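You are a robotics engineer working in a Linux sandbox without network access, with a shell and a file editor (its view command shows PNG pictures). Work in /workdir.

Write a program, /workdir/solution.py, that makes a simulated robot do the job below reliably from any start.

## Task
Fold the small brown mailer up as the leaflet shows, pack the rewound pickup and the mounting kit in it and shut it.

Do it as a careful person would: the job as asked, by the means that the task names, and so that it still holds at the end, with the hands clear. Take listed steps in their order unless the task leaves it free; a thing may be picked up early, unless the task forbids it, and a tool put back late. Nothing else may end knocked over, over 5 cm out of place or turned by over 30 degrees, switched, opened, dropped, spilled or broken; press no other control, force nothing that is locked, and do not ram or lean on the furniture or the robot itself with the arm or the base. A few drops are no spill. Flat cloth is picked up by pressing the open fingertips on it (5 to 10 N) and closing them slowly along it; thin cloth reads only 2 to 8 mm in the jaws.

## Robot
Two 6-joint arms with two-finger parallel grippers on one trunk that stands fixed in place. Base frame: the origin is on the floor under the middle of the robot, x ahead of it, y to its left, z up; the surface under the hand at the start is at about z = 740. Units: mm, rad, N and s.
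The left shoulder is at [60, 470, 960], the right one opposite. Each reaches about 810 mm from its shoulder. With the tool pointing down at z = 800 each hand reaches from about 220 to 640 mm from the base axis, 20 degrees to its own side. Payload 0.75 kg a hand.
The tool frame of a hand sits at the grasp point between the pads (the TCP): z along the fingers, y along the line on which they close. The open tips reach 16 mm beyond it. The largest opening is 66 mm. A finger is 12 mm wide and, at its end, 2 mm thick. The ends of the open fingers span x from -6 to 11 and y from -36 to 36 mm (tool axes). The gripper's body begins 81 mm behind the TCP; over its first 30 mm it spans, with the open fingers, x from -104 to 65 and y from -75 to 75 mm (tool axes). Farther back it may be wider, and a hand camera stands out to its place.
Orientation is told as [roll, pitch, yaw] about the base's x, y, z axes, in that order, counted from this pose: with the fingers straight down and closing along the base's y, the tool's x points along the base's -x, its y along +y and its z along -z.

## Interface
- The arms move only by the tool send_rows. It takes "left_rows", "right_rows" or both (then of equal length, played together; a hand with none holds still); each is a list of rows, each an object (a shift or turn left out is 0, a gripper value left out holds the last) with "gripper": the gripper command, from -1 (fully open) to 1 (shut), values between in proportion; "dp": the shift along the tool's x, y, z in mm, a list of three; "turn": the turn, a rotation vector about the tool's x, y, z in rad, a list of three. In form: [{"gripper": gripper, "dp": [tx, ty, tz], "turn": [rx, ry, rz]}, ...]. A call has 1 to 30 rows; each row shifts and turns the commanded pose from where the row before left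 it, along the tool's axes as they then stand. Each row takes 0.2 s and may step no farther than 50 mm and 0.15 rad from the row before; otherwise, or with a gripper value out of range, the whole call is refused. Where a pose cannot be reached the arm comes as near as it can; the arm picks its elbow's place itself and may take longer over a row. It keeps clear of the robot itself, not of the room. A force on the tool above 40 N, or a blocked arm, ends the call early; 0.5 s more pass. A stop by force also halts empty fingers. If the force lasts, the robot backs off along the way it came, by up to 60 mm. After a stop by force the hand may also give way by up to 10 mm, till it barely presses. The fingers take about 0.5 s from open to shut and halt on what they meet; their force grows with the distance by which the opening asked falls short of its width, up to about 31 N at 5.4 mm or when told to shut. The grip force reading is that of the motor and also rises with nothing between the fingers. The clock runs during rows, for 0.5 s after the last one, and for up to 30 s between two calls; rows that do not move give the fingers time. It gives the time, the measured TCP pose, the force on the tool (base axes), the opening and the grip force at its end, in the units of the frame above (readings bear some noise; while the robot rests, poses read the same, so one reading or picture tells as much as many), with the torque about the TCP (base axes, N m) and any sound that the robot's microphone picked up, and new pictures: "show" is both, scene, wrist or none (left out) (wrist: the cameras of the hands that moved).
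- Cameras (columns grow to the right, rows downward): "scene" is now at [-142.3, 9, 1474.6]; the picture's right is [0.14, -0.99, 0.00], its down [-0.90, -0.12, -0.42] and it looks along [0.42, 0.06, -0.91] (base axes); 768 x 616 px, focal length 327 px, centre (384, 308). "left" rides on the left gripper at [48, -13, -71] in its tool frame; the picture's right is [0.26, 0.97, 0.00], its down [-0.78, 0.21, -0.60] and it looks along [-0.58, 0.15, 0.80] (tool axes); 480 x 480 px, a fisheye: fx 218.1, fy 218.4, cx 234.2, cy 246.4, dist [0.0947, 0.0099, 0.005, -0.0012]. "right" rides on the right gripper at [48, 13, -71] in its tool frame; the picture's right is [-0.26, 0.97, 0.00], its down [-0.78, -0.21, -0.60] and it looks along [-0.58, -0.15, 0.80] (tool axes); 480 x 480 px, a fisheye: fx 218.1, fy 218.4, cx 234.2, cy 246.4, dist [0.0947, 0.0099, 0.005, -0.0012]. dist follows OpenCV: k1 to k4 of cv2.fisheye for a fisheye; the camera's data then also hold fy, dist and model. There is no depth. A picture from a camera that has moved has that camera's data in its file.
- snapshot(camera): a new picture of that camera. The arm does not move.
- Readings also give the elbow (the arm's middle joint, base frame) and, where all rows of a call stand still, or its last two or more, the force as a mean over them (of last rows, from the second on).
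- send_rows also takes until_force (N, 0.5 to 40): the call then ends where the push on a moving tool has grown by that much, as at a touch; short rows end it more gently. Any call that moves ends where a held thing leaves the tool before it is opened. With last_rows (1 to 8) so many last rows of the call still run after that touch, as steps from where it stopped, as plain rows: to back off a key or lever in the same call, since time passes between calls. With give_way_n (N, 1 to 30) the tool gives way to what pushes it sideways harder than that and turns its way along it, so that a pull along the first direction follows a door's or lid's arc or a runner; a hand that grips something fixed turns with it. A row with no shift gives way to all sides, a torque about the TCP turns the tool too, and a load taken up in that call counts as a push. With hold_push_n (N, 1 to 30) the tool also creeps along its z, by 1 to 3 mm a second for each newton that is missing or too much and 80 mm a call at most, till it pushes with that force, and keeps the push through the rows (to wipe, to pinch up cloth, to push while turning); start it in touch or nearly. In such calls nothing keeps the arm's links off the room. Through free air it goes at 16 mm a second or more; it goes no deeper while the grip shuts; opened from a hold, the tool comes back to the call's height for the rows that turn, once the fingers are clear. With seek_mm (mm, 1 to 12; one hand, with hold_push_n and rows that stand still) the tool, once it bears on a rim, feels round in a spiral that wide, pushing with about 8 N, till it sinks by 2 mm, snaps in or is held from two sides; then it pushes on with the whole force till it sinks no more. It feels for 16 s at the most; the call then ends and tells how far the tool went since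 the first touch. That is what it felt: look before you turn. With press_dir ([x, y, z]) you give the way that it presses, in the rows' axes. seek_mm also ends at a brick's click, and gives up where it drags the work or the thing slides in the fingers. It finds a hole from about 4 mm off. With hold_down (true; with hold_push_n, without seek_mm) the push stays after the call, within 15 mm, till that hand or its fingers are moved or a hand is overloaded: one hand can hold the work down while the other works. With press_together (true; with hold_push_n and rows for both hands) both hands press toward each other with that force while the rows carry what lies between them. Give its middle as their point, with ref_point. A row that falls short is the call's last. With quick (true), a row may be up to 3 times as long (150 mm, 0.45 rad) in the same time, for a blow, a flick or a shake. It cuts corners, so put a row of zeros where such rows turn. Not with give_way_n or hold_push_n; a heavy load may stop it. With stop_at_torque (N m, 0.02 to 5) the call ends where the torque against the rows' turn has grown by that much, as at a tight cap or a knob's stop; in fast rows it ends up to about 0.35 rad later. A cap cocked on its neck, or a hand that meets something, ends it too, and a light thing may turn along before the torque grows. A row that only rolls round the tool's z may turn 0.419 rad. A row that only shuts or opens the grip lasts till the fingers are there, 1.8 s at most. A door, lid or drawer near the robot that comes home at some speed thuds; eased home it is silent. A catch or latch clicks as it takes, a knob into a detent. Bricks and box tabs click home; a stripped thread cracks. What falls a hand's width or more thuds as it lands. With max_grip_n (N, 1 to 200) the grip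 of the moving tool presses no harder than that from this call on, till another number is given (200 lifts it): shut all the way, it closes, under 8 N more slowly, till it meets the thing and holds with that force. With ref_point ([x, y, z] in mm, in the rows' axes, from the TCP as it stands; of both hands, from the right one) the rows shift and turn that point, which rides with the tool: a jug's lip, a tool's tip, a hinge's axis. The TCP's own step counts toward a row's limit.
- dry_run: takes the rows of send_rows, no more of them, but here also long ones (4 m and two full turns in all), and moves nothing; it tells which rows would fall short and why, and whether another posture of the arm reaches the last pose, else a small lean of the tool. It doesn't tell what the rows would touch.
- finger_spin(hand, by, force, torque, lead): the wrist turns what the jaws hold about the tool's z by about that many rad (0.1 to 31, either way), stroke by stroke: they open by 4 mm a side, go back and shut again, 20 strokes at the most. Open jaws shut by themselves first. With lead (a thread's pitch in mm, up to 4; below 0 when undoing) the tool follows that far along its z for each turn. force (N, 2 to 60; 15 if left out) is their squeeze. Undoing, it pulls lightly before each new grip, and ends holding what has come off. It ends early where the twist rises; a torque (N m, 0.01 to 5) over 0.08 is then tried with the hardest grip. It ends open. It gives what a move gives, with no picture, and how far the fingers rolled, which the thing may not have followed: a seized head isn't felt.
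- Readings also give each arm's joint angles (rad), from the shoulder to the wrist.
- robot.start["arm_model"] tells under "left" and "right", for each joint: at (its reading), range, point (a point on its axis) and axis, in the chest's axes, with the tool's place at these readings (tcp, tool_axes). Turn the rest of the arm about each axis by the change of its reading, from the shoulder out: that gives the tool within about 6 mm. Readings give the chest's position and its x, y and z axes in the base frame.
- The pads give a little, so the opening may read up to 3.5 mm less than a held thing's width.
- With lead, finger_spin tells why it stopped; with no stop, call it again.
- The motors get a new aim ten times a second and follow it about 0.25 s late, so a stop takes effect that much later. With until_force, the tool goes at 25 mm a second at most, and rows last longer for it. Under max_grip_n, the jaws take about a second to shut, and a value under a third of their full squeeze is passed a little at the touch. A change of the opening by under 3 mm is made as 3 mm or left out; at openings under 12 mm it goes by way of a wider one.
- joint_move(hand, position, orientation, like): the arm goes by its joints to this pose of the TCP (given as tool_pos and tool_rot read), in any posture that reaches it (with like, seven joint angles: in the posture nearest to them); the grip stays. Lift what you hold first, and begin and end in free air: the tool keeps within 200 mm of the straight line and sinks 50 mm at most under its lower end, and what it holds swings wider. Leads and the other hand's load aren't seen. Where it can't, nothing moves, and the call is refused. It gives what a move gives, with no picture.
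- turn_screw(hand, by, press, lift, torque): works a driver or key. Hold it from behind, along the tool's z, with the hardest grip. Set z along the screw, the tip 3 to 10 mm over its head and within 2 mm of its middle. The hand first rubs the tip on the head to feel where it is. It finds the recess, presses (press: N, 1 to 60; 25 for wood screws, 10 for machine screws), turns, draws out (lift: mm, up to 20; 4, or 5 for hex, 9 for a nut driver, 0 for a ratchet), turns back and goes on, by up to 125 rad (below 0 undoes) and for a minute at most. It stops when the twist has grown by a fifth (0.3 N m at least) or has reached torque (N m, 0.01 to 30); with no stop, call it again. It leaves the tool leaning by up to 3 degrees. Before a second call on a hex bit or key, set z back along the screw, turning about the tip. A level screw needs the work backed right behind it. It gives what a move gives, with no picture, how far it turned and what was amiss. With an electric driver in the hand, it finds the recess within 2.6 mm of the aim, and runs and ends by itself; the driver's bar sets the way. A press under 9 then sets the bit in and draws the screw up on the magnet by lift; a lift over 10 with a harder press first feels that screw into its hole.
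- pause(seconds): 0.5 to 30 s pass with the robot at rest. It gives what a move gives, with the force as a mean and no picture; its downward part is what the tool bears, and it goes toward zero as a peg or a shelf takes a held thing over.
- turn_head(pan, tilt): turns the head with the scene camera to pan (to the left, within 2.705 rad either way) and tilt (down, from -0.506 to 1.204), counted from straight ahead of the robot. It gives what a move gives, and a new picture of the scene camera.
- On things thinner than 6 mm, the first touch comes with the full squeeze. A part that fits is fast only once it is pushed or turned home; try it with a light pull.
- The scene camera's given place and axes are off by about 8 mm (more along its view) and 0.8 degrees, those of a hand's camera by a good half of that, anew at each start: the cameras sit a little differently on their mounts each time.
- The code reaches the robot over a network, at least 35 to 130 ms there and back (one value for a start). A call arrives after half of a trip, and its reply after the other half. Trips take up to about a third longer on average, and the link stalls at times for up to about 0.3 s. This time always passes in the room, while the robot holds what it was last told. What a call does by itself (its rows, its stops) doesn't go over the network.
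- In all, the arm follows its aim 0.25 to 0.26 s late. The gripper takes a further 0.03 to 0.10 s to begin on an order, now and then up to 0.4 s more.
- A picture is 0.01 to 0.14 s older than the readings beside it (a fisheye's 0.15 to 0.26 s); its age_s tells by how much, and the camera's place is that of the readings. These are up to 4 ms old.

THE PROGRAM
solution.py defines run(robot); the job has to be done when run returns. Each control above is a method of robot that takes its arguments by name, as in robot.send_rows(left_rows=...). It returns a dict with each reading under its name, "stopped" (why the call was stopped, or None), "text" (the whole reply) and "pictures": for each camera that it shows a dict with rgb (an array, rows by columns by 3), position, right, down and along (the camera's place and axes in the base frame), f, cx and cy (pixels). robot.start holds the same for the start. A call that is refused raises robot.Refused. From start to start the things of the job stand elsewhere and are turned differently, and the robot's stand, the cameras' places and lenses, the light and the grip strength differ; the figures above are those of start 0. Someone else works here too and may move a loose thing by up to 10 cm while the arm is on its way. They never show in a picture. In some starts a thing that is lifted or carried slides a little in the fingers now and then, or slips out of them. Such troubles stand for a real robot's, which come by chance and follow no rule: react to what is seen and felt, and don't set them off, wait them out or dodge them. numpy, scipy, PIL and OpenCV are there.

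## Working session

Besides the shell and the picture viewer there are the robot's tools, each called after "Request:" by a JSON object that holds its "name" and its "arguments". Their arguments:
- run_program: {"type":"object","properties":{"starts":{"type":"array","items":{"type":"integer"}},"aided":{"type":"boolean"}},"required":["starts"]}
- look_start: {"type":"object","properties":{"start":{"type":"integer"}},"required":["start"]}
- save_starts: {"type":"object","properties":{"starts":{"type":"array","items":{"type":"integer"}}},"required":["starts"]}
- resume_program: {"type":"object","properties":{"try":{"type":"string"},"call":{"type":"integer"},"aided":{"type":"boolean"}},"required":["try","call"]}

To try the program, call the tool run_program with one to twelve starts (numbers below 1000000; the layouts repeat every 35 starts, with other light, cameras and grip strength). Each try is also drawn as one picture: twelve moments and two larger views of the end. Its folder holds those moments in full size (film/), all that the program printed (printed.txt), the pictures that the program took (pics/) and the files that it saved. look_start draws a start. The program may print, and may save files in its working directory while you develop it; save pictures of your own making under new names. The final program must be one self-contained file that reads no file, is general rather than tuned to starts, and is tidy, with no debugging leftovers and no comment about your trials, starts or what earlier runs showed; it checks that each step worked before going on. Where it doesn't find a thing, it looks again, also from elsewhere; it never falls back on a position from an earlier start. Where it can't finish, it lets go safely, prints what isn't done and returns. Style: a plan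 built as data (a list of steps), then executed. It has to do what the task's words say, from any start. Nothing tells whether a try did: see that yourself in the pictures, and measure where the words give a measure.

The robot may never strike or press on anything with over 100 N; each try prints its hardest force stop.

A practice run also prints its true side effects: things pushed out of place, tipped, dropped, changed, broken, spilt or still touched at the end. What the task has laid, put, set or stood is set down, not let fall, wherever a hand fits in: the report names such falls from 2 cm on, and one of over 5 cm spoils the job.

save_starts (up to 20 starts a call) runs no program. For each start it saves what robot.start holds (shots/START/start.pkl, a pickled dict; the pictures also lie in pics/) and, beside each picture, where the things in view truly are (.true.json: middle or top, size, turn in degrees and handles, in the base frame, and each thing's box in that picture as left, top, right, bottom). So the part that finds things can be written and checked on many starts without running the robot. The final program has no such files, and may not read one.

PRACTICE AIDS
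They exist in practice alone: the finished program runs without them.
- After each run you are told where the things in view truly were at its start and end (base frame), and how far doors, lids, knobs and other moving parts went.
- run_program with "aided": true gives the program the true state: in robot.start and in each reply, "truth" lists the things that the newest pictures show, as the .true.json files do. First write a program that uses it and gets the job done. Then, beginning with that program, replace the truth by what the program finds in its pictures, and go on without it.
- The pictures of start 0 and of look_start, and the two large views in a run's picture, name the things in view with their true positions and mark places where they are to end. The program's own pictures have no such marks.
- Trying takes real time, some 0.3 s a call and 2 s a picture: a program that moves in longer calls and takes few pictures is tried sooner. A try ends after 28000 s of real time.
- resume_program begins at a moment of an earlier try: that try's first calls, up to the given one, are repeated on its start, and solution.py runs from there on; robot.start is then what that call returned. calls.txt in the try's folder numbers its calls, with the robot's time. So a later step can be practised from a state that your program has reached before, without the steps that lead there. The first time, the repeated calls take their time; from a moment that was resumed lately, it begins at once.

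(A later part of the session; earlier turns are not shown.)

```bash
cd /workdir && sed -n 351,700p f/skills.py; cat fd.py
```

```text
        return put(job, hand, vec(80, s * 51.5, 1.5) + across * 35 + along * 27 - out * deep, -out, along)

    if job.attempt:
        inspect(job, hand, -BACK, shift=8)
    if job.fold(wall) > 62:
        return
    if job.attempt:
        lift_ear(job, wall)
    hold_down(job, "flap")
    start = max(job.fold(wall), 0)
    job.travel(hand, moved(P(start, -35), EZ * 10), grip=jaws(26 + start / 3))
    job.follow(hand, [P(start, -22), P(start)], step=8)
    job.play({}, {hand: 1}, rest=3)
    for name, angle, spread in ((wall, 45, 20), (ear, 15, 14), ("right %s ear" % wall, 0, 8)):
        job.expect(name, angle, spread)
    job.follow(hand, [P(angle) for angle in np.arange(start + 5, 179, 7.5)], step=6)
    job.wait(SET_TIME)
    job.follow(hand, [P(angle) for angle in np.linspace(170, 88, 7)], step=6)
    job.play({}, {hand: jaws(30)}, rest=1)
    job.follow(hand, [P(88, -60)], step=20)
    job.expect(wall, 60, 28)
    inspect(job, hand, -BACK, shift=6)
    need(job.fold(wall) > 62, "the wall didn't stay up")


def steady(job, hand):
    """The other hand holds the mailer for work on this hand's side."""
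    if hand == "right":
        park_or_ready = job.holds.get("left") != "front wall"
        if park_or_ready:
            let_go(job, "right")
        hold_front(job, "left", station_x(job, False))
    elif "right" not in job.holds:
        job.look()
        station(job)
        ready(job, "left", BACK)
        hold_down(job, "flap")


def fold_ear(job, hand, wall):
    """Sweeps a standing wall's ear in, well past square."""
    s, ear = 1 if wall == "back" else -1, "%s %s ear" % (hand, wall)

    def P(angle):
        t = job.fold(wall) + np.interp(angle, [10, 50, 110, 140], [0, 5, 5, -2])
        up, inward = vec(0, s * cos(t), sin(t)), vec(0, -s * sin(t), cos(t))
        along, behind = OUT * cos(angle) + inward * sin(angle), OUT * sin(angle) - inward * cos(angle)
        point = vec(80, s * 51.5, 1.5) + up * 13 + along * 35 + behind * (2.5 + 4.5 * abs(cos(angle)))
        return put(job, hand, point, lean(45, -np.interp(angle, [30, 130], [0, 17]) * (s > 0)), BACK)

    steady(job, hand)
    inspect(job, hand, BACK)
    for far in (146, 156, 164):
        if job.fold(ear) > 68:
            return
        start = min(job.fold(ear), 60) - 28
        job.travel(hand, drawn_back(P(start), 50), grip=1)
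        job.follow(hand, [P(start)], step=12)
        job.expect(ear, 60, 28)
        job.follow(hand, [P(angle) for angle in np.linspace(start, far, 14)[1:]], step=8)
        job.wait(SET_TIME)
        job.follow(hand, [P(angle) for angle in np.linspace(far, 70, 6)] + [drawn_back(P(70), 70)], step=15)
        inspect(job, hand, BACK)
    need(job.fold(ear) > 60, "the ear didn't stay in")


def square_wall(job, wall):
    """Nudges a wall that has sprung back until it stands nearly upright."""
    hand = "left"

    def P(angle, off):
        if wall == "front":
            return put(job, hand, (66, -51.5 - 42 * cos(angle) - off, 42), lean(45, -5), BACK)
        return put(job, hand, (104, 51.5 + 112 * cos(angle) + off, 112), lean(45), BACK)

    steady(job, hand)
    for far in (95, 99, 104) if wall == "back" else (98, 104, 111):
        start = job.fold(wall)
        if start > 84.5:
            return
        job.travel(hand, drawn_back(P(start, 23), 50), grip=1)
        job.follow(hand, [P(start, 23), P(far, 7)], step=8)
        job.expect(wall, 85, 6)
        job.wait(3)
        job.follow(hand, [P(90, 23), drawn_back(P(90, 23), 50)], step=12)
        inspect(job, hand, BACK)
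    need(job.fold(wall) > 80, "the wall doesn't stand upright")


def side_folds(job, hand):
    return np.cumsum([job.fold(hand + part) for part in (" outer", " top", " inner")])


def astride_side(job, hand, X, z, out, front, opening=0.0):
    """The tool's pose with the tip of the inner finger at (X, z)."""
    return put(job, hand, (X, front / 5, z), lean(out, -front), -BACK, -OUT, opening)


def work_side(job, hand, waypoints):
    for waypoint in waypoints:
        job.follow(hand, [astride_side(job, hand, *waypoint)], step=5, grip=jaws(waypoint[-1]), ramp=True)
        need(gap(job.arms[hand].now(), job.arms[hand].goal)[0] < 17, "the side wall is stuck")


def lift_side(job, hand):
    steady(job, hand)
    ready(job, hand, BACK)
    if hand == "left":
        hold_down(job, "base, middle")
    for _ in range(5):
        if side_folds(job, hand)[2] > 17:
            return
        job.expect(hand + " top", 3, 5)
        scoop(job, hand, hand + " inner", (205.7, -22), 60, BACK)
    raise Setback("the side flap didn't come up")


def seat_side(job, hand):
    """Squeezes the doubled wall and strokes it down from inside, which takes its tab into the slot."""
    P = lambda *waypoint: astride_side(job, hand, *waypoint)
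    work_side(job, hand, [(67, 44, 8, 20, 24), (65, 24, 0, 26, 24)])
    job.wait(SET_TIME)
    z, push = apply(job.arms[hand].now(), TIP)[2] - TABLE, own(job, hand, OUT) * 10
    job.follow(hand, [P(73, z + 4, 0, 26, 12)], step=1, grip=1, ramp=True, rest=3)
    job.follow(hand, [P(75, z + 2, -4, 26, 24)], step=2, grip=jaws(24), ramp=True, push=push)
    job.follow(hand, [P(75, 6, -4, 26, 24)], step=3, push=push)
    job.follow(hand, [P(67, 12, 0, 26, 24), P(67, 75, 0, 26, 24)], step=10)


def roll_side(job, hand):
    """Raises a side, rolls it over the ears and locks it."""
    P = lambda *waypoint: astride_side(job, hand, *waypoint)
    if job.attempt:
        inspect(job, hand, BACK, shift=8)
        lift_side(job, hand)
    clicks, (outer, top, inner) = job.clicks, side_folds(job, hand)
    if outer < 75 or inner < 230:
        X = 89.2 + 59.1 * cos(outer) + 6.7 * cos(top) + 59 * cos(inner)
        z = max(59.1 * sin(outer) + 6.7 * sin(top) + 59 * sin(inner) - 23.5, 7)
        job.travel(hand, P(X + 30, z + 40, 47, 0), grip=1)
        job.follow(hand, [P(X, z, 47, 0)])
        for part, angle in ((" outer", 45), (" top", 35), (" inner", 65)):
            job.expect(hand + part, angle, 20)
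        job.follow(hand, [P(185, 13, 47, 0), P(152, 19, 47, 0), P(141, 42, 45, 0), P(119, 63, 38, 0)], step=7)
        work_side(job, hand, [(96, 71, 28, 0, 14), (80, 72, 22, 5, 28), (71, 68, 20, 8, 28), (68, 60, 17, 11, 25),
                              (68, 52, 14, 14, 24)])
    else:
        job.travel(hand, P(67, 85, 8, 20, 24), grip=jaws(24))
    for _ in range(3):
        seat_side(job, hand)
        if job.clicks > clicks:
            break
        job.follow(hand, [P(62, 70, 30, 12, 46), P(66, 47, 30, 12, 46)], step=6, grip=jaws(46))
        job.relax(hand, -EZ * 12)
        job.follow(hand, [P(62, 75, 30, 12, 46)], step=10)
        if job.clicks > clicks:
            break
        job.follow(hand, [P(67, 75, 8, 20, 24)], grip=jaws(24))
    for name, angle in ((" outer", 90), (" top", 82), (" inner", 100), (" back ear", 90), (" front ear", 90)):
        job.expect(hand + name, angle, 2 if job.clicks > clicks else 6)
    inspect(job, hand, -BACK, shift=5)
    need(job.clicks > clicks, "the side's tab didn't click into its slot")


def fold_wing(job, hand, x):
    """Sweeps a wing of the standing lid round, well past square."""
    wing = hand + " wing"

    def P(angle):
        along, behind = OUT * cos(angle) - BACK * sin(angle), OUT * sin(angle) + BACK * cos(angle)
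        hinge = vec(72, 51.5 + 94 * cos(job.fold("back")) + 35 * -sin(job.fold("lid")) - 2 - 3 * cos(angle) * (angle > 10), 94)
        return put(job, hand, hinge + along * 31 + behind * (2.5 + 4.5 * abs(cos(angle))), lean(58), -BACK)

    ready(job, hand, -BACK)
    hold_front(job, OTHER[hand], x)
    job.look(hand, shift=5)
    for far in (160, 168):
        if job.fold(wing) > 72:
            return
        start = min(job.fold(wing), 55) - 30
        job.travel(hand, drawn_back(P(start), 60), grip=1)
        job.follow(hand, [P(start)], step=12)
        job.expect(wing, 60, 28)
        job.follow(hand, [P(angle) for angle in np.linspace(start, far, 14)[1:]], step=8)
        job.wait(SET_TIME)
        job.follow(hand, [P(angle) for angle in np.linspace(far, 75, 6)] + [drawn_back(P(75), 70)], step=15)
        job.expect("lid", job.fold("lid"), 4)
        inspect(job, hand, -BACK)
    need(job.fold(wing) > 65, "the wing didn't stay in")


def grasp(job, name, force):
    """Takes a thing by its long sides, the hand leaning as it must to get past the lid."""
    hand, arm, thing = "right", job.arms["right"], THINGS[name]
    floor, jaw = THINGS["board"].height, thing.width + 26

    def grips(place):
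        for s in (1, -1):
            along = on_table(*place)[:3, 0] * s
            yield at(aim(along * sin(20) - EZ * cos(20), along), (*place[:2], TABLE + floor + 5))

    park(job, hand)
    place = find(job, name, job.places["board"], 170, floor)
    choices = [A for A in grips(place) if arm.can_take(A, 20)]
    need(choices, "the %s is out of reach" % name)
    A = max(choices, key=lambda A: A[:3, 0] @ vec(1, 0.3, 0))
    job.travel(hand, moved(A, EZ * 60), grip=jaws(jaw))
    place, fit = job.spot(job.shoot(hand)[0], name, place, 12, 0.2, floor)
    need(fit > thing.enough * 0.8, "the %s has moved" % name)
    A = min(grips(place), key=lambda B: gap(A, B)[1])
    job.follow(hand, [moved(A, EZ * 20), A], step=8)
    job.settle(hand)
    job.play({}, {hand: 1}, rest=5, max_grip_n=force)
    need(abs(arm.opening - thing.width) < 6, "the jaws missed the %s" % name)
    job.follow(hand, [moved(A, EZ * 75)], step=15)


def pack(job, name, X, force):
    hand, thing = "right", THINGS[name]
    ready(job, hand, -BACK)
    park(job, "left")
    job.look(hand, shift=5)
    grasp(job, name, force)
    B = put(job, hand, (X, 5, 8), lean(0, -20), BACK)
    via = [moved(B, own(job, hand, shift)) for shift in ((130 - X, -50, 80), (0, -50, 78), (0, -3, 76))]
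    job.travel(hand, via[0])
    job.follow(hand, via[1:], step=25)
    job.follow(hand, [moved(B, EZ * 10)], step=10)
    job.settle(hand)
    job.follow(hand, [moved(B, -EZ * 1.5)], step=4)
    job.play({}, {hand: jaws(thing.width + 9)}, rest=2, max_grip_n=200)
    job.follow(hand, [moved(B, EZ * 25), moved(B, own(job, hand, (0, -15, 66))), via[1], via[0]], step=20)
    job.done.add(name)
    job.places.pop(name)


def fold_tuck(job, x):
    """Pinches the tuck flap from the side, bends it square and brings the lid part of the way down."""
    hand = "left"

    def P(lid, tuck, deep=9):
        way = lambda angle: vec(0, cos(job.fold("back") + angle), sin(job.fold("back") + angle))
        point = vec(66 - deep, 51.5, 1.5) + way(0) * 58.9 + way(lid) * 99.7 + way(lid + tuck) * 27
        return put(job, hand, point, way(lid + tuck) * sin(10) - OUT * cos(10), way(lid + tuck))

    if job.attempt:
        ready(job, hand, -BACK)
        hold_front(job, "right", x)
        job.look(hand, shift=5)
    lid, tuck = job.fold("lid"), job.fold("tuck")
    if tuck > 40:
        return
    job.travel(hand, P(lid, tuck, -60), grip=jaws(30))
    job.follow(hand, [P(lid, tuck)], step=10)
    job.settle(hand)
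    job.play({}, {hand: 1}, rest=3)
    job.expect("lid", 18, 12)
    job.expect("tuck", 35, 20)
    job.follow(hand, [P(lid + (15 - lid) * t, tuck + (90 - tuck) * t) for t in np.linspace(0.09, 1, 11)], step=8)
    let_go(job, "right")
    job.follow(hand, [P(angle, 90) for angle in np.linspace(20, 50, 7)], step=6)
    job.wait(4)
    job.follow(hand, [P(angle, 25 + 1.3 * angle) for angle in np.linspace(46, 26, 4)], step=8)
    job.play({}, {hand: jaws(16)}, rest=1)
    job.follow(hand, [P(26, 59, -50)], step=12)
    ready(job, "right", -OUT)
    job.look(*SIDE, shift=6)
    need(job.fold("tuck") > 35, "the tuck flap didn't stay bent")


def shut_lid(job):
    """With one hand behind the box, the other cages the lid's front corner and steers the flap inside."""
    hand, hinge, cage = "left", vec(-26, 51, 60.4), 41
    along, normal = lambda t: vec(0, -sin(t), cos(t)), lambda t: vec(0, cos(t), sin(t))

    def P(Y, z, lid):
        tip = vec(hinge[0], Y, z)
        tilt = next((t for t in range(60) if (tip + normal(t) * cage - hinge) @ normal(lid) > 0), 60)
        return put(job, hand, tip, lean(max(8, 18 - tilt / 2), -tilt), OUT, -BACK, cage)

    Q = lambda Y, z: put(job, hand, (hinge[0], Y, z), lean(12, -8), OUT, BACK, 60)
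    if job.attempt:
        inspect(job, hand, -BACK, shift=8)
    if job.fold("lid") > 85:
        return
    ready(job, "right", -OUT)
    path = backstop_path(job, "right")
    job.travel("right", path[0], grip=1)
    job.holds["right"] = "back wall"
    job.follow("right", path[1:], step=15)
    job.look(hand, shift=4)
    lid = job.fold("lid") + job.fold("back") - 88
    _, Y, z = hinge + along(lid) * 99.7 + along(lid + job.fold("tuck")) * 32
    job.travel(hand, moved(P(Y, z + 25, lid), own(job, hand, OUT) * 130), grip=jaws(cage))
    job.follow(hand, [P(Y, z + 25, lid)], step=35)
    job.expect("lid", 55, 18)
    job.expect("tuck", 72, 10)
    steering = ((-39, 123, 39), (-38, 106, 44), (-33, 96, 48), (-34, 83, 57), (-36, 75, 67), (-50, 71, 76))
    for waypoint in [(Y, z, lid)] + [waypoint for waypoint in steering if waypoint[1] < z]:
        job.follow(hand, [P(*waypoint)], step=4)
    job.follow(hand, [Q(-16, 71)], step=2, grip=jaws(60), ramp=True)
    job.follow(hand, [Q(-17, 60)], step=4)
    job.relax(hand, -EZ * 12)
    job.wait(SET_TIME)
    job.follow(hand, [Q(-17, 130)], step=12)
    job.expect("lid", 75, 18)
    job.expect("tuck", 85, 8)
    ready(job, hand, OUT)
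    ready(job, "right", OUT)
    job.look(*SIDE, shift=8)
    need(job.fold("lid") > 85, "the lid didn't stay shut")


def clear_boards_place(job):
    """Pushes the shut box to the left, out of the board's way."""
    hand = "right"
    for _ in range(3):
        short = job.board_home[1] + 205 - job.box[1, 3]
        if short < 5:
            return
        park(job, "left")
        P = lambda X, z: put(job, hand, (X, 0, z), lean(35), -OUT)
        job.travel(hand, P(115, 70), grip=jaws(60))
        job.follow(hand, [P(100, 25)], step=15)
        job.follow(hand, [P(80 - short, 25)], step=10)
        job.follow(hand, [P(100 - short, 30), P(160 - short, 110)], step=25)
        job.tracker.x[:2] += own(job, hand, -OUT * (short + 5))[:2]
        job.look(hand, shift=12)


def put_board_back(job):
    shift_board(job, job.board_home, 18)


def stand_clear(job):
    for hand in SIDE:
        park(job, hand)
    job.look()
    need(job.fold("lid") > 85, "the lid has come open")
import pickle, json, glob, os, sys, time
for _f in ('kin','cam','model','body','arm','track','job'): exec(compile(open('/workdir/f/%s.py'%_f).read(),_f+'.py','exec'))
_s=open('/workdir/dev.py').read()
exec('\n'.join(l for l in _s.split('\n') if not l.startswith('exec(')))
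def tname(n): return n.replace('small brown mailer', '').replace(' wall', '').replace(' lid', ' ' if 'wing' in n else ' lid').replace(' flap', '').strip().replace('  ', ' ')
def short(n): return ''.join(w[0] for w in n.split()) if ' ' in n else n
def place_of(M): return vec(M[0,3],M[1,3],math.atan2(M[1,0],M[0,0]))
def draw(K,s,S=1,x=None):
    x=K.x if x is None else x
    im=s.rgb;r=Rim(s,K.camera(s,x),K.frames(x),1.5 if s.name=='scene' else 3);o=np.zeros(2)
    if s.name=='scene':
        o=s.project(apply(on_table(*x[:3]),(0,30,30)),K.camera(s,x)).astype(int)-96;im=im[o[1]:o[1]+192,o[0]:o[0]+192];S*=2.5
    im=cv2.resize(im,None,fx=S,fy=S,interpolation=cv2.INTER_CUBIC).copy()
    for u,st in zip(r.uv,r.strength.max(1,initial=0)): cv2.circle(im,tuple(np.int32((u-o+.5)*S)),1,(0,255,0) if st>1.2 else (255,0,255),-1)
    return im
```

Request:
{"name": "run_program", "arguments": {"starts": [7,12,17], "aided": true}}

```text
start 7: the program ran to its end; ended at 1109 s after 585 calls; force stops 1, the hardest at 40 N; side effects: parcel goods was pushed out of place; picture: runs/057_start7/film.png
truly, at the start (base frame, mm): small brown mailer middle [302.0, 68.0, 741.0], turned -88.0 degrees; rewound pickup middle [410.0, -174.0, 756.0], turned 130.0 degrees; small brown mailer inside top [306.0, 68.0, 743.0], turned -88.0 degrees; mounting kit middle [347.0, -226.0, 756.0], turned 130.0 degrees; small brown mailer back wall middle [383.0, 71.0, 741.0], turned to -0.0 degrees (shut 90.0, open 0.0); small brown mailer left back ear middle [378.0, 173.0, 741.0], turned to 0.0 degrees (shut 90.0, open 0.0); small brown mailer left outer wall middle [298.0, 181.0, 741.0], turned to -0.0 degrees (shut 90.0, open 0.0); small brown mailer front wall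 middle [222.0, 65.0, 741.0], turned to 0.0 degrees (shut 90.0, open 0.0); small brown mailer left wall top middle [297.0, 214.0, 741.0], turned to -0.0 degrees (shut 90.0, open 0.0); small brown mailer left front ear middle [219.0, 168.0, 741.0], turned to -0.0 degrees (shut 90.0, open 0.0); small brown mailer lid middle [463.0, 74.0, 741.0], turned to -0.0 degrees (shut 90.0, open 0.0); small brown mailer right back ear middle [385.0, -31.0, 741.0], turned to 0.0 degrees (shut 90.0, open 0.0); small brown mailer left lid wing middle [459.0, 167.0, 741.0], turned to 0.0 degrees (shut 90.0, open 0.0); small brown mailer left inner wall middle [296.0, 246.0, 741.0], turned to -0.0 degrees (shut 90.0, open 0.0); small brown mailer right outer wall middle [306.0, -45.0, 741.0], turned to -0.0 degrees (shut 90.0, open 0.0); small brown mailer right front ear middle [226.0, -37.0, 741.0], turned to -0.0 degrees (shut 90.0, open 0.0)
truly, at the end (base frame, mm): small brown mailer middle [383.0, 25.0, 741.0], turned -87.0 degrees; rewound pickup middle [437.0, -290.0, 756.0], turned 129.0 degrees; small brown mailer inside top [387.0, 25.0, 743.0], turned -87.0 degrees; mounting kit middle [370.0, -368.0, 756.0], turned 129.0 degrees; small brown mailer right lid wing middle [436.0, -66.0, 851.0], turned to 1.4 degrees (shut 90.0, open 0.0); small brown mailer right front ear middle [359.0, -59.0, 769.0], turned to 82.6 degrees (shut 90.0, open 0.0); small brown mailer left lid wing middle [425.0, 121.0, 851.0], turned to 1.3 degrees (shut 90.0, open 0.0); small brown mailer left wall top middle [379.0, 105.0, 801.0], turned to 82.8 degrees (shut 90.0, open 0.0); small brown mailer lid middle [431.0, 28.0, 850.0], turned to 1.3 degrees (shut 90.0, open 0.0); small brown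 mailer right back ear middle [418.0, -59.0, 769.0], turned to 74.5 degrees (shut 90.0, open 0.0); small brown mailer tuck flap middle [428.0, 28.0, 926.0], turned to 0.3 degrees (shut 90.0, open 0.0); small brown mailer left front ear middle [350.0, 103.0, 769.0], turned to 89.4 degrees (shut 90.0, open 0.0); small brown mailer front wall middle [332.0, 22.0, 771.0], turned to 90.2 degrees (shut 90.0, open 0.0); small brown mailer left outer wall middle [378.0, 108.0, 771.0], turned to 89.6 degrees (shut 90.0, open 0.0); small brown mailer left inner wall middle [379.0, 101.0, 773.0], turned to 96.4 degrees (shut 90.0, open 0.0); small brown mailer right outer wall middle [390.0, -88.0, 742.0], turned to 1.3 degrees (shut 90.0, open 0.0)
truly, parts that move: small brown mailer back wall turns from 90 (shut) to 0 (open) degrees: -0 at the start, -0 to 146.2 on the way, 91.2 at the end; small brown mailer left back ear turns from 90 (shut) to 0 (open) degrees: 0 at the start, -38.6 to 147.6 on the way, 89.5 at the end; small brown mailer left outer wall turns from 90 (shut) to 0 (open) degrees: -0 at the start, -0.1 to 90.8 on the way, 89.6 at the end; small brown mailer front wall turns from 90 (shut) to 0 (open) degrees: 0 at the start, 0 to 146.7 on the way, 90.2 at the end; small brown mailer left wall top turns from 90 (shut) to 0 (open) degrees: -0 at the start, -0.1 to 90 on the way, 82.8 at the end; small brown mailer left front ear turns from 90 (shut) to 0 (open) degrees: -0 at the start, -38.2 to 138.2 on the way, 89.4 at the end; small brown mailer lid turns from 90 (shut) to 0 (open) degrees: -0 at the start, -0.3 to 3.4 on the way, 1.3 at the end; small brown mailer right back ear turns from 90 (shut) to 0 (open) degrees: 0 at the start, -27.1 to 148.8 on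 the way, 74.5 at the end

start 12: the program ran to its end; ended at 1249 s after 590 calls; force stops 0; side effects: parcel goods was pushed out of place; picture: runs/057_start12/film.png
truly, at the start (base frame, mm): small brown mailer middle [280.0, 304.0, 741.0], turned -90.0 degrees; rewound pickup middle [360.0, 23.0, 756.0], turned -174.0 degrees; small brown mailer inside top [284.0, 304.0, 743.0], turned -90.0 degrees; mounting kit middle [369.0, -58.0, 756.0], turned -174.0 degrees; order board middle [365.0, -20.0, 744.0], turned -174.0 degrees; small brown mailer right inner wall middle [280.0, 127.0, 741.0], turned to -0.0 degrees (shut 90.0, open 0.0); small brown mailer right wall top middle [280.0, 159.0, 741.0], turned to -0.0 degrees (shut 90.0, open 0.0); small brown mailer right outer wall middle [280.0, 191.0, 741.0], turned to -0.0 degrees (shut 90.0, open 0.0); small brown mailer right back ear middle [359.0, 202.0, 741.0], turned to 0.0 degrees (shut 90.0, open 0.0); small brown mailer right front ear middle [200.0, 202.0, 741.0], turned to -0.0 degrees (shut 90.0, open 0.0); small brown mailer left back ear middle [360.0, 406.0, 741.0], turned to 0.0 degrees (shut 90.0, open 0.0); small brown mailer left outer wall middle [281.0, 417.0, 741.0], turned to -0.0 degrees (shut 90.0, open 0.0); small brown mailer left wall top middle [281.0, 450.0, 741.0], turned to -0.0 degrees (shut 90.0, open 0.0); small brown mailer right lid wing middle [441.0, 210.0, 741.0], turned to 0.0 degrees (shut 90.0, open 0.0); small brown mailer left inner wall middle [281.0, 482.0, 741.0], turned to -0.0 degrees (shut 90.0, open 0.0); small brown mailer left lid wing middle [442.0, 397.0, 741.0], turned to 0.0 degrees (shut 90.0, open 0.0)
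truly, at the end (base frame, mm): small brown mailer middle [395.0, 21.0, 741.0], turned -87.0 degrees; rewound pickup middle [395.0, -252.0, 748.0], turned 175.0 degrees; small brown mailer inside top [399.0, 21.0, 743.0], turned -87.0 degrees; mounting kit middle [393.0, -385.0, 756.0], turned 180.0 degrees; small brown mailer left wall top middle [390.0, 101.0, 801.0], turned to 83.5 degrees (shut 90.0, open 0.0); small brown mailer right inner wall middle [404.0, -141.0, 771.0], turned to 54.8 degrees (shut 90.0, open 0.0); small brown mailer left lid wing middle [440.0, 117.0, 851.0], turned to 1.3 degrees (shut 90.0, open 0.0); small brown mailer right lid wing middle [450.0, -69.0, 851.0], turned to 1.3 degrees (shut 90.0, open 0.0); small brown mailer left outer wall middle [390.0, 104.0, 771.0], turned to 89.6 degrees (shut 90.0, open 0.0); small brown mailer left inner wall middle [390.0, 97.0, 773.0], turned to 95.7 degrees (shut 90.0, open 0.0); small brown mailer right wall top middle [403.0, -124.0, 746.0], turned to 4.0 degrees (shut 90.0, open 0.0); small brown mailer left back ear middle [419.0, 103.0, 769.0], turned to 89.4 degrees (shut 90.0, open 0.0); small brown mailer right front ear middle [370.0, -65.0, 769.0], turned to 78.9 degrees (shut 90.0, open 0.0); small brown mailer right outer wall middle [401.0, -92.0, 743.0], turned to 3.5 degrees (shut 90.0, open 0.0); small brown mailer right back ear middle [430.0, -65.0, 769.0], turned to 69.3 degrees (shut 90.0, open 0.0); small brown mailer lid middle [445.0, 24.0, 850.0], turned to -0.3 degrees (shut 90.0, open 0.0)
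truly, parts that move: small brown mailer right inner wall turns from 90 (shut) to 0 (open) degrees: -0 at the start, -0 to 103.9 on the way, 54.8 at the end; small brown mailer right wall top turns from 90 (shut) to 0 (open) degrees: -0 at the start, -0.3 to 16.7 on the way, 4 at the end; small brown mailer right outer wall turns from 90 (shut) to 0 (open) degrees: -0 at the start, -9.3 to 15.8 on the way, 3.5 at the end; small brown mailer right back ear turns from 90 (shut) to 0 (open) degrees: 0 at the start, -27.7 to 144.7 on the way, 69.3 at the end; small brown mailer right front ear turns from 90 (shut) to 0 (open) degrees: -0 at the start, -30 to 141.3 on the way, 78.9 at the end; small brown mailer left back ear turns from 90 (shut) to 0 (open) degrees: 0 at the start, -37.9 to 144.6 on the way, 89.4 at the end; small brown mailer left outer wall turns from 90 (shut) to 0 (open) degrees: -0 at the start, -0 to 90.6 on the way, 89.6 at the end; small brown mailer left wall top turns from 90 (shut) to 0 (open) degrees: -0 at the start, -0.1 to 97.1 on the way, 83.5 at the end

start 17: the program ran to its end; ended at 1206 s after 596 calls; force stops 0; side effects: parcel goods was pushed out of place; picture: runs/057_start17/film.png
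truly, at the start (base frame, mm): small brown mailer middle [395.0, 322.0, 741.0], turned -99.0 degrees; rewound pickup middle [420.0, -123.0, 756.0], turned -11.0 degrees; small brown mailer inside top [399.0, 322.0, 743.0], turned -99.0 degrees; mounting kit middle [436.0, -43.0, 756.0], turned -11.0 degrees; order board middle [429.0, -80.0, 744.0], turned -11.0 degrees; small brown mailer right inner wall middle [369.0, 146.0, 741.0], turned to -0.0 degrees (shut 90.0, open 0.0); small brown mailer right wall top middle [374.0, 178.0, 741.0], turned to -0.0 degrees (shut 90.0, open 0.0); small brown mailer front wall middle [316.0, 334.0, 741.0], turned to 0.0 degrees (shut 90.0, open 0.0); small brown mailer right outer wall middle [378.0, 210.0, 741.0], turned to -0.0 degrees (shut 90.0, open 0.0); small brown mailer right front ear middle [301.0, 233.0, 741.0], turned to -0.0 degrees (shut 90.0, open 0.0); small brown mailer left front ear middle [332.0, 435.0, 741.0], turned to -0.0 degrees (shut 90.0, open 0.0); small brown mailer left outer wall middle [412.0, 434.0, 741.0], turned to -0.0 degrees (shut 90.0, open 0.0); small brown mailer right back ear middle [459.0, 209.0, 741.0], turned to 0.0 degrees (shut 90.0, open 0.0); small brown mailer back wall middle [476.0, 310.0, 741.0], turned to -0.0 degrees (shut 90.0, open 0.0); small brown mailer left wall top middle [417.0, 466.0, 741.0], turned to -0.0 degrees (shut 90.0, open 0.0); small brown mailer left back ear middle [489.0, 411.0, 741.0], turned to 0.0 degrees (shut 90.0, open 0.0)
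truly, at the end (base frame, mm): small brown mailer middle [402.0, 16.0, 741.0], turned -88.0 degrees; rewound pickup middle [390.0, -385.0, 756.0], turned -19.0 degrees; small brown mailer inside top [406.0, 16.0, 743.0], turned -88.0 degrees; mounting kit middle [424.0, -261.0, 755.0], turned -19.0 degrees; small brown mailer right lid wing middle [454.0, -75.0, 851.0], turned to 1.3 degrees (shut 90.0, open 0.0); small brown mailer right front ear middle [377.0, -70.0, 769.0], turned to 77.8 degrees (shut 90.0, open 0.0); small brown mailer left lid wing middle [446.0, 112.0, 851.0], turned to 1.3 degrees (shut 90.0, open 0.0); small brown mailer left wall top middle [399.0, 96.0, 801.0], turned to 82.0 degrees (shut 90.0, open 0.0); small brown mailer lid middle [451.0, 18.0, 850.0], turned to 1.2 degrees (shut 90.0, open 0.0); small brown mailer right back ear middle [436.0, -69.0, 769.0], turned to 72.2 degrees (shut 90.0, open 0.0); small brown mailer tuck flap middle [447.0, 18.0, 926.0], turned to 0.7 degrees (shut 90.0, open 0.0); small brown mailer right inner wall middle [409.0, -144.0, 775.0], turned to 49.8 degrees (shut 90.0, open 0.0); small brown mailer left outer wall middle [399.0, 100.0, 771.0], turned to 89.6 degrees (shut 90.0, open 0.0); small brown mailer left inner wall middle [399.0, 93.0, 773.0], turned to 97.3 degrees (shut 90.0, open 0.0); small brown mailer front wall middle [351.0, 14.0, 771.0], turned to 90.5 degrees (shut 90.0, open 0.0); small brown mailer right outer wall middle [407.0, -97.0, 744.0], turned to 5.2 degrees (shut 90.0, open 0.0)
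truly, parts that move: small brown mailer right inner wall turns from 90 (shut) to 0 (open) degrees: -0 at the start, -0 to 108.9 on the way, 49.8 at the end; small brown mailer right wall top turns from 90 (shut) to 0 (open) degrees: -0 at the start, -0.9 to 29.6 on the way, 10.6 at the end; small brown mailer front wall turns from 90 (shut) to 0 (open) degrees: 0 at the start, 0 to 147 on the way, 90.5 at the end; small brown mailer right outer wall turns from 90 (shut) to 0 (open) degrees: -0 at the start, -4.8 to 21.8 on the way, 5.2 at the end; small brown mailer right front ear turns from 90 (shut) to 0 (open) degrees: -0 at the start, -30.3 to 142.4 on the way, 77.8 at the end; small brown mailer left front ear turns from 90 (shut) to 0 (open) degrees: -0 at the start, -39.5 to 140.1 on the way, 89.5 at the end; small brown mailer left outer wall turns from 90 (shut) to 0 (open) degrees: -0 at the start, -0 to 90.6 on the way, 89.6 at the end; small brown mailer right back ear turns from 90 (shut) to 0 (open) degrees: 0 at the start, -27.8 to 150.3 on the way, 72.2 at the end
```

```bash
cd /workdir && grep -v '^  ' runs/057_start7/out.txt | cut -c1-170
```

```text
-- 0 find the mailer and the board from call 0 t 0.0
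L   4 survey:8 s share 0.77 off 0.0 0.0 -0.0°
S   6 find:5 board scene fit 0.71 at 370 -206 -51 off 1 1 -1 age 0
-- 1 measure the left arm from call 6 t 7.6
L   8 calibrate:4 s share 0.77 off 0.0 0.0 0.0°
L  11 calibrate:13 l share 0.94 off 0.0 0.0 -0.0°
L  14 calibrate:13 l share 0.92 off 0.0 0.0 0.0°
L  17 calibrate:13 l share 0.89 off 0.0 -0.0 0.0°
L  20 calibrate:13 l share 0.94 off -0.0 0.0 -0.0°
L  23 calibrate:13 l share 0.95 off 0.0 0.0 -0.0°
L  26 calibrate:13 l share 0.89 off 0.0 0.0 -0.0°
L  31 calibrate:13 l share 0.94 off 0.0 0.0 0.0°
-- 2 measure the right arm from call 31 t 56.0
L  35 calibrate:4 s share 0.77 off 0.0 0.0 -0.0°
L  38 calibrate:13 r share 0.80 off 0.0 0.0 0.0°
L  41 calibrate:13 r share 0.81 off 0.0 0.0 -0.0°
L  44 calibrate:13 r share 0.82 off 0.0 0.0 0.0°
L  47 calibrate:13 r share 0.95 off 0.0 0.0 -0.0°
L  50 calibrate:13 r share 0.81 off 0.0 0.0 -0.0°
L  53 calibrate:13 r share 0.76 off -0.0 0.0 -0.0°
L  58 calibrate:13 r share 0.89 off 0.0 0.0 0.0°
-- 3 slide the board aside from call 58 t 114.4
S  62 find:5 board scene fit 0.72 at 381 -204 -51 off 2 2 -1 age 0
S  64 find:5 pickup scene fit 0.76 at 411 -178 -51 off -2 -0 -1 age 0
S  66 find:5 kit scene fit 0.45 at 350 -228 -51 off -0 2 -1 age 0
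S  74 find:5 board scene fit 0.77 at 403 -347 -51 off -0 1 0 age 0
-- 4 bring the blank between the hands from call 74 t 147.1
L  76 centre_blank:1 s share 0.77 off -0.1 0.0 -0.0°
L  82 station:20 slr share 0.82 off -0.3 -0.1 -0.0°
L  89 station:27 slr share 0.84 off -0.3 -1.2 0.3°
-- 5 measure the right arm over the blank from call 89 t 161.6
L  92 calibrate:4 s share 0.76 off 0.0 0.0 -0.0°
L  95 calibrate:13 r share 0.93 off 0.0 0.0 0.0°
L  98 calibrate:13 r share 0.84 off -0.0 0.0 -0.0°
L 101 calibrate:13 r share 0.83 off 0.0 0.0 -0.0°
L 104 calibrate:13 r share 0.95 off 0.0 0.0 0.0°
L 107 calibrate:13 r share 0.85 off 0.0 0.0 -0.0°
L 110 calibrate:13 r share 0.80 off 0.0 0.0 -0.0°
L 115 calibrate:13 r share 0.85 off -0.0 0.0 0.0°
-- 6 measure the left arm over the blank from call 115 t 212.5
L 119 calibrate:4 s share 0.77 off -0.0 0.0 -0.0°
L 122 calibrate:13 l share 0.91 off 0.0 0.0 -0.0°
L 125 calibrate:13 l share 0.90 off 0.0 0.0 0.0°
L 128 calibrate:13 l share 0.89 off 0.0 0.0 0.0°
L 131 calibrate:13 l share 0.95 off -0.0 0.0 -0.0°
L 134 calibrate:13 l share 0.91 off -0.0 0.0 0.0°
L 137 calibrate:13 l share 0.88 off 0.0 0.0 0.0°
L 142 calibrate:13 l share 0.93 off 0.0 0.0 0.0°
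-- 7 bend up the back wall's ear from call 142 t 270.6
L 148 hold_down:12 sl share 0.83 off 0.0 -0.0 0.0°
L 154 scoop:7 sl share 0.76 off -0.1 0.1 -0.0°
L 173 scoop:22 sl share 0.76 off -0.2 -0.1 -0.3°
-- 8 raise the back wall from call 173 t 310.0
L 178 hold_down:12 sl share 0.79 off 0.2 -0.1 -0.3°
L 193 raise_wall:28 sl share 0.84 off -0.2 0.2 -0.2°
-- 9 bend up the front wall's ear from call 193 t 357.6
L 200 station:20 slr share 0.84 off -0.5 -0.2 0.0°
L 207 station:27 slr share 0.97 off 0.3 2.9 -0.3°
L 213 station:20 slr share 0.97 off 0.3 2.8 -0.3°
L 220 station:27 slr share 0.96 off 0.1 2.5 -0.1°
L 226 hold_down:12 sl share 0.93 off 0.4 2.5 -0.2°
L 232 scoop:7 sl share 0.92 off 0.1 3.0 -0.1°
!! 236 scoop:11 stopped in row 1 (left hand): the force on the tool passed its limit at 40 N (the readings are from after the stop); the []
XX 236 a move was stopped: stopped in row 1 (left hand): the force on the tool passed its limit at 40 N (the readings are from after the stop); the commanded pose is now 
L 248 lift_ear:4 s share 0.95 off 0.1 2.0 -0.4°
L 254 station:20 slr share 0.96 off 0.3 2.1 -0.4°
L 261 station:27 slr share 0.97 off 0.1 2.6 -0.1°
L 267 hold_down:12 sl share 0.93 off 0.2 2.9 -0.1°
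L 273 scoop:7 sl share 0.92 off -0.2 3.1 -0.2°
L 292 scoop:22 sl share 0.89 off 0.3 2.9 -0.6°
-- 10 raise the front wall from call 292 t 475.5
L 297 hold_down:12 sl share 0.90 off 0.4 2.8 -0.6°
L 312 raise_wall:28 sl share 0.95 off 0.3 2.6 -0.4° rfe -10/-14~2
-- 11 fold in the left front ear from call 312 t 520.7
L 316 fold_ear:12 sl share 0.94 off 0.4 2.6 -0.3°
L 329 fold_ear:23 sl share 0.94 off 0.4 2.5 -0.2°
-- 12 fold in the left back ear from call 329 t 583.7
L 332 fold_ear:12 sl share 0.93 off 0.4 2.6 -0.2°
L 345 fold_ear:23 sl share 0.87 off 0.1 3.0 -0.2°
-- 13 square the back wall from call 345 t 642.9
L 355 square_wall:19 sl share 0.91 off 0.3 3.0 -0.1°
-- 14 square the front wall from call 355 t 674.8
L 367 square_wall:19 sl share 0.91 off 0.6 2.6 0.1°
-- 15 bend up the left side from call 367 t 719.1
L 372 hold_down:12 sl share 0.89 off 0.3 2.6 0.1°
L 378 scoop:7 sl share 0.93 off 0.2 2.8 0.0°
L 399 scoop:22 sl share 0.87 off 0.1 2.4 -0.1°
-- 16 roll and lock the left side from call 399 t 749.9
!! 413 seat_side:8  ['heard: click']
L 418 roll_side:31 sl share 0.95 off 0.3 2.5 -0.1°
-- 17 fold in the right front ear from call 418 t 797.9
L 423 hold_front:5 sl share 0.94 off 0.0 2.9 -0.1° lt 84/80~3
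L 427 hold_front:7 sl share 0.95 off 0.2 2.8 -0.2° lt 84/80~3
L 434 fold_ear:12 sr share 0.96 off -0.1 2.2 0.1° li 102/98~4
L 447 fold_ear:23 sr share 0.94 off 0.1 2.2 0.1° rfe 90/83~2
-- 18 fold in the right back ear from call 447 t 873.4
L 450 fold_ear:12 sr share 0.94 off 0.1 2.2 0.1° rfe 90/83~2
L 463 fold_ear:23 sr share 0.93 off 0.4 2.1 -0.1°
-- 19 bend up the right side from call 463 t 933.4
L 467 scoop:7 sr share 0.89 off 0.7 2.2 -0.3° rfe 88/67~2
L 488 scoop:22 sr share 0.88 off 0.6 1.8 0.0° rfe 88/67~2
-- 20 roll and lock the right side from call 488 t 959.3
XX 509 the side wall is stuck
L 526 roll_side:4 sr share 0.93 off 0.4 2.2 0.1° rbe 90/78~2 li 101/97~4 ro 85/1~1 rfe 88/77~3 ri 106/57~12 rt 70/1~13
L 530 hold_front:5 sl share 0.95 off -0.3 2.7 -0.1° rbe 90/78~3 li 102/97~4 ro 86/1~1 rfe 88/77~3 ri 110/57~12 rt 66/1~12
L 534 hold_front:7 sl share 0.93 off -0.2 2.7 -0.2° li 102/97~4 ri 110/57~8 rt 68/1~9
XX 540 the side wall is stuck
L 557 roll_side:4 sr share 0.92 off 0.6 2.2 -0.5° lbe 81/90~2 rbe 90/74~4 li 102/97~4 ro 88/1~1 rfe 88/76~4 ri 112/57~8 rt 67/1~8 tuck -4/0~1
L 561 hold_front:5 sl share 0.90 off 0.4 2.7 -0.6° lbe 80/90~1 rbe 90/74~5 li 102/97~4 ro 88/1~1 rfe 87/76~5 ri 113/57~8 rt 66/1~8
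L 565 hold_front:7 sl share 0.92 off 0.3 2.5 -0.9° lbe 80/90~2 li 102/97~5 ri 112/57~6 tuck -4/0~1
XX 573 the side wall is stuck
XX GAVE UP
```

```bash
cd /workdir && for s in 7 12 17; do echo == $s; sed -n '/^-- 19/,$p' runs/057_start$s/out.txt | awk '/^-- 20/{f=1} f' | head -26 | cut -c1-150; done; sed -n '/^-- 16/,/^-- 17/p' runs/057_start7/out.txt | cut -c1-150; ls runs/057_start7
```

```text
== 7
-- 20 roll and lock the right side from call 488 t 959.3
  489 roll_side:10 r at 237 2 47 err -0 0 -0 F -1 3 3 op 0 | | 388 16 -88 
  490 roll_side:11 r at 207 12 19 err -0 10 12 F 9 -14 26 op 0 | | 388 16 -88 
  491 roll_side:14 r at 121 -0 61 err 2 1 -2 F 4 -2 -7 op 0 | ri=97 ro=14 rt=13 | 389 16 -87 
  492 work_side:2 r at 103 -0 65 err 0 0 -3 F 11 -11 3 op 15 | ri=108 | 389 16 -87 
  493 work_side:2 r at 93 1 67 err -1 0 -0 F 6 -6 -2 op 28 | ri=73 ro=1 rt=1 | 389 16 -87 
  494 work_side:2 r at 84 1 62 err -0 0 -1 F 10 -10 4 op 28 | ri=57 | 389 16 -87 
  495 work_side:2 r at 80 3 55 err -1 1 -2 F 11 -10 3 op 25 | | 389 16 -87 
  496 work_side:2 r at 80 3 48 err -0 1 -1 F 12 -10 4 op 25 | | 389 16 -87 
  497 work_side:2 r at 80 4 42 err 0 0 -0 F 13 -10 3 op 25 | | 389 16 -87 
  498 work_side:2 r at 78 7 23 err 0 2 -1 F 14 -7 4 op 25 | rfe=78 | 389 16 -87 
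  500 seat_side:6 r at 80 8 23 err 1 0 -4 F -15 9 -5 op 2 | rfe=89 | 388 16 -88 
  501 seat_side:7 r at 102 15 18 err 16 7 -8 F 16 -10 4 op 24 | rbe=70 rfe=80 | 388 16 -88 
  502 seat_side:8 r at 98 23 16 err 11 15 9 F 10 -6 16 op 24 | | 389 16 -88 
  503 seat_side:9 r at 79 7 73 err -0 1 -2 F 2 -1 -8 op 24 | rbe=77 | 389 16 -88 
  504 roll_side:23 r at 85 4 34 err -1 1 -1 F -3 2 4 op 46 | | 389 16 -88 
  505 roll_side:24 r at 88 2 24 err 2 -3 -10 F -2 2 5 op 46 | | 389 16 -88 
  506 roll_side:25 r at 83 5 61 err 1 2 -2 F 2 -2 -8 op 46 | | 389 16 -88 
  507 roll_side:28 r at 80 6 71 err 0 1 -2 F 13 -9 2 op 24 | | 389 16 -88 
  508 work_side:2 r at 75 5 45 err -4 0 3 F -3 -0 10 op 24 | rbe=81 | 389 16 -88 
  509 work_side:2 r at 75 6 43 err -6 7 19 F 17 -13 21 op 25 | | 392 19 -85 
XX 509 the side wall is stuck
  514 stand_down:8 r at 75 7 43 err 0 -0 0 F 4 -5 1 op 24 | back=90 | 392 19 -85 
  515 stand_down:9 r at 75 6 43 err -0 -1 -0 F 6 -4 -0 op 33 | rbe=78 | 392 19 -85 
  516 stand_down:10 r at 75 -27 124 err 0 1 -0 F -13 10 -4 op 32 | rfe=77 | 392 19 -85 
  518 let_go:3 l at -36 -49 50 err 0 -0 -0 F -1 -2 0 op 2 | | 391 18 -86 
== 12
-- 20 roll and lock the right side from call 443 t 959.0
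  444 roll_side:10 r at 237 -1 48 err 1 -2 1 F -1 3 4 op 0 | | 387 18 -91 
  445 roll_side:11 r at 208 -1 8 err 2 -2 1 F 5 -9 9 op 0 | | 387 19 -91 
  446 roll_side:14 r at 120 -4 63 err 2 0 -0 F 3 -1 -7 op 0 | ri=91 ro=16 rt=17 | 389 19 -90 
  447 work_side:2 r at 104 -5 69 err 3 -2 2 F 12 -11 3 op 14 | ri=100 | 389 18 -90 
  448 work_side:2 r at 95 -3 69 err 3 -1 2 F 12 -10 3 op 28 | ri=104 | 389 18 -90 
  449 work_side:2 r at 82 -3 67 err -1 -2 3 F 11 -9 3 op 28 | ri=56 ro=4 rt=4 | 389 18 -90 
  450 work_side:2 r at 79 -1 59 err -0 0 3 F 10 -7 4 op 25 | | 389 18 -90 
  451 work_side:2 r at 79 -2 50 err -0 -2 1 F 13 -8 3 op 25 | | 389 18 -90 
  452 work_side:2 r at 77 1 45 err -1 -0 3 F 13 -7 3 op 25 | rfe=71 | 389 18 -90 
  453 work_side:2 r at 81 9 34 err 4 8 10 F 19 -5 11 op 25 | | 389 20 -90 
  454 seat_side:4 | front=90 | 389 20 -89 
  455 seat_side:6 r at 81 9 36 err 4 1 -1 F -16 10 -5 op 2 | rfe=84 | 386 18 -92 
  456 seat_side:7 r at 101 13 32 err 16 6 -4 F 15 -8 4 op 24 | rbe=71 rfe=80 | 386 18 -92 
  457 seat_side:8 r at 96 19 16 err 10 13 9 F 12 -6 15 op 24 | | 386 18 -91 
  458 seat_side:9 r at 78 1 76 err 0 -4 1 F 1 -1 -8 op 24 | lid=-1 rbe=81 | 386 18 -91 
  459 roll_side:23 r at 86 1 36 err 1 -2 1 F -2 2 5 op 46 | | 386 18 -91 
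  460 roll_side:24 r at 90 -3 28 err 5 -4 -8 F -1 1 4 op 46 | | 386 18 -91 
  461 roll_side:25 r at 79 1 64 err -1 -2 1 F 1 -1 -8 op 46 | | 386 18 -91 
  462 roll_side:28 r at 78 3 74 err 0 -2 1 F 13 -9 1 op 24 | | 386 18 -91 
  463 work_side:2 r at 81 3 43 err 3 -2 1 F 1 -1 5 op 24 | | 386 18 -91 
  464 work_side:2 r at 75 4 26 err -0 -1 2 F 15 -7 4 op 24 | | 387 18 -91 
  465 seat_side:4 | rbe=84 rfe=84 | 387 18 -91 
  466 seat_side:6 r at 80 4 27 err 2 -2 -3 F -16 8 -5 op 2 | rbe=89 rfe=89 | 387 18 -91 
  467 seat_side:7 r at 100 11 22 err 15 5 -7 F 15 -9 3 op 24 | rbe=73 rfe=81 | 387 18 -91 
  468 seat_side:8 r at 95 17 16 err 10 12 9 F 10 -6 16 op 24 | | 387 18 -91 
== 17
-- 20 roll and lock the right side from call 480 t 1007.0
  481 roll_side:10 r at 239 0 46 err 0 -1 -1 F -2 4 5 op 0 | | 402 25 -92 
  482 roll_side:11 r at 209 9 20 err 0 8 13 F 12 -16 29 op 0 | | 402 25 -92 
  483 roll_side:14 r at 122 -4 61 err 3 1 -2 F 3 -0 -8 op 0 | front=86 rfe=72 ri=74 ro=22 rt=30 | 405 26 -91 
  484 work_side:2 r at 104 -3 67 err 1 -0 -0 F 14 -12 3 op 14 | ri=87 ro=19 rt=27 | 404 26 -91 
  485 work_side:2 r at 94 -2 67 err 0 -1 -0 F 13 -9 3 op 28 | ri=93 | 404 26 -92 
  486 work_side:2 r at 85 -1 63 err 1 -1 -0 F 13 -10 5 op 28 | ri=102 | 404 26 -92 
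  487 work_side:2 r at 79 -1 58 err -1 -1 2 F 14 -10 3 op 25 | ri=109 | 404 26 -92 
  488 work_side:2 r at 79 -2 50 err -1 -3 1 F 14 -9 2 op 25 | ri=59 ro=9 rt=11 | 404 26 -92 
  489 work_side:2 r at 78 1 43 err -1 -1 1 F 15 -7 3 op 25 | rfe=74 | 404 26 -92 
  490 work_side:2 r at 80 -2 24 err 0 -1 0 F 15 -8 4 op 25 | front=90 | 405 28 -90 
  491 seat_side:4 | rfe=80 | 405 28 -90 
  492 seat_side:6 r at 82 -1 24 err 1 -3 -4 F -17 9 -4 op 2 | rfe=88 | 404 27 -91 
  493 seat_side:7 r at 104 8 22 err 15 7 -5 F 16 -8 5 op 24 | rbe=70 rfe=77 | 404 27 -91 
  494 seat_side:8 r at 100 14 16 err 11 12 9 F 14 -7 16 op 24 | rbe=72 | 404 27 -91 
  495 seat_side:9 r at 79 -2 73 err -2 -2 -2 F 2 -1 -9 op 24 | | 404 27 -90 
  496 roll_side:23 r at 86 -3 35 err -2 -1 -0 F -3 3 6 op 46 | ri=55 | 404 27 -90 
  497 roll_side:24 r at 89 -6 25 err 3 -3 -10 F 2 -1 4 op 46 | ri=51 | 404 27 -90 
  498 roll_side:25 r at 82 -3 61 err -1 -1 -2 F 3 -1 -9 op 46 | | 404 27 -91 
  499 roll_side:28 r at 80 -1 73 err -1 -1 -0 F 15 -9 2 op 24 | | 404 27 -91 
  500 work_side:2 r at 81 -1 41 err 0 -0 -1 F -4 -1 4 op 24 | | 404 27 -91 
  501 work_side:2 r at 78 -1 23 err -1 -2 -1 F 16 -8 5 op 24 | | 404 27 -91 
  502 seat_side:4 | rfe=81 | 404 27 -91 
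  503 seat_side:6 r at 80 0 22 err 0 -2 -4 F -15 9 -5 op 2 | rfe=89 | 404 26 -91 
  504 seat_side:7 r at 103 7 19 err 15 6 -6 F 16 -9 4 op 24 | rfe=77 ro=6 | 404 26 -91 
  505 seat_side:8 r at 98 16 15 err 10 14 8 F 11 -5 15 op 24 | | 404 27 -91 
-- 16 roll and lock the left side from call 399 t 749.9
  400 roll_side:10 l at -235 1 48 err -1 -2 -1 F 1 3 4 op 0 | | 385 11 -88 
  401 roll_side:11 l at -205 3 9 err -1 -0 -1 F -4 -7 8 op 0 | | 385 11 -88 
  402 roll_side:14 l at -121 5 63 err -2 2 -0 F -4 0 -8 op 0 | li=42 lo=53 lt=5 | 385 11 -88 
  403 work_side:2 l at -103 4 69 err -1 2 1 F -9 -8 3 op 14 | front=85 lfe=87 lo=76 | 385 11 -88 
  404 work_side:2 l at -92 4 67 err 0 0 1 F -5 -4 4 op 28 | li=53 lo=88 | 385 11 -88 
  405 work_side:2 l at -86 4 66 err -1 0 3 F -13 -10 8 op 28 | lbe=97 lfe=95 li=60 lo=91 lt=17 | 385 11 -88 
  406 work_side:2 l at -78 6 61 err 2 1 5 F -10 -7 9 op 25 | li=66 lt=38 | 385 11 -88 
  407 work_side:2 l at -77 7 55 err 3 2 6 F -8 -5 8 op 25 | lbe=89 lfe=89 lt=58 | 385 11 -88 
  408 work_side:2 l at -76 8 47 err 3 1 5 F -9 -5 6 op 25 | lo=87 lt=73 | 385 11 -88 
  409 work_side:2 l at -74 8 27 err 3 0 3 F -10 -5 5 op 25 | li=71 lt=90 | 385 11 -88 
  411 seat_side:6 l at -79 8 28 err -1 -2 -2 F 11 5 -10 op 9 | li=111 lo=90 lt=69 | 384 12 -87 
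  412 seat_side:7 l at -88 10 26 err -4 2 -2 F -2 -5 1 op 26 | li=105 lt=75 | 385 15 -88 
!! 413 seat_side:8  ['heard: click']
  413 seat_side:8 l at -87 12 9 err -3 4 2 F -2 -7 9 op 25 | front=87 li=100 lt=81 | 385 15 -88 
  414 seat_side:9 l at -74 8 75 err 1 -0 -0 F -0 0 -7 op 24 | | 385 15 -88 
  415 ready:5 l at -188 -6 119 err -2 1 -1 F 7 9 -5 op 24 | lid=-0 | 385 15 -88 
L 418 roll_side:31 sl share 0.95 off 0.3 2.5 -0.1°
-- 17 fold in the right front ear from call 418 t 797.9
calls.txt
film
film.png
log.pkl
out.txt
pics
printed.txt
solution.py
```

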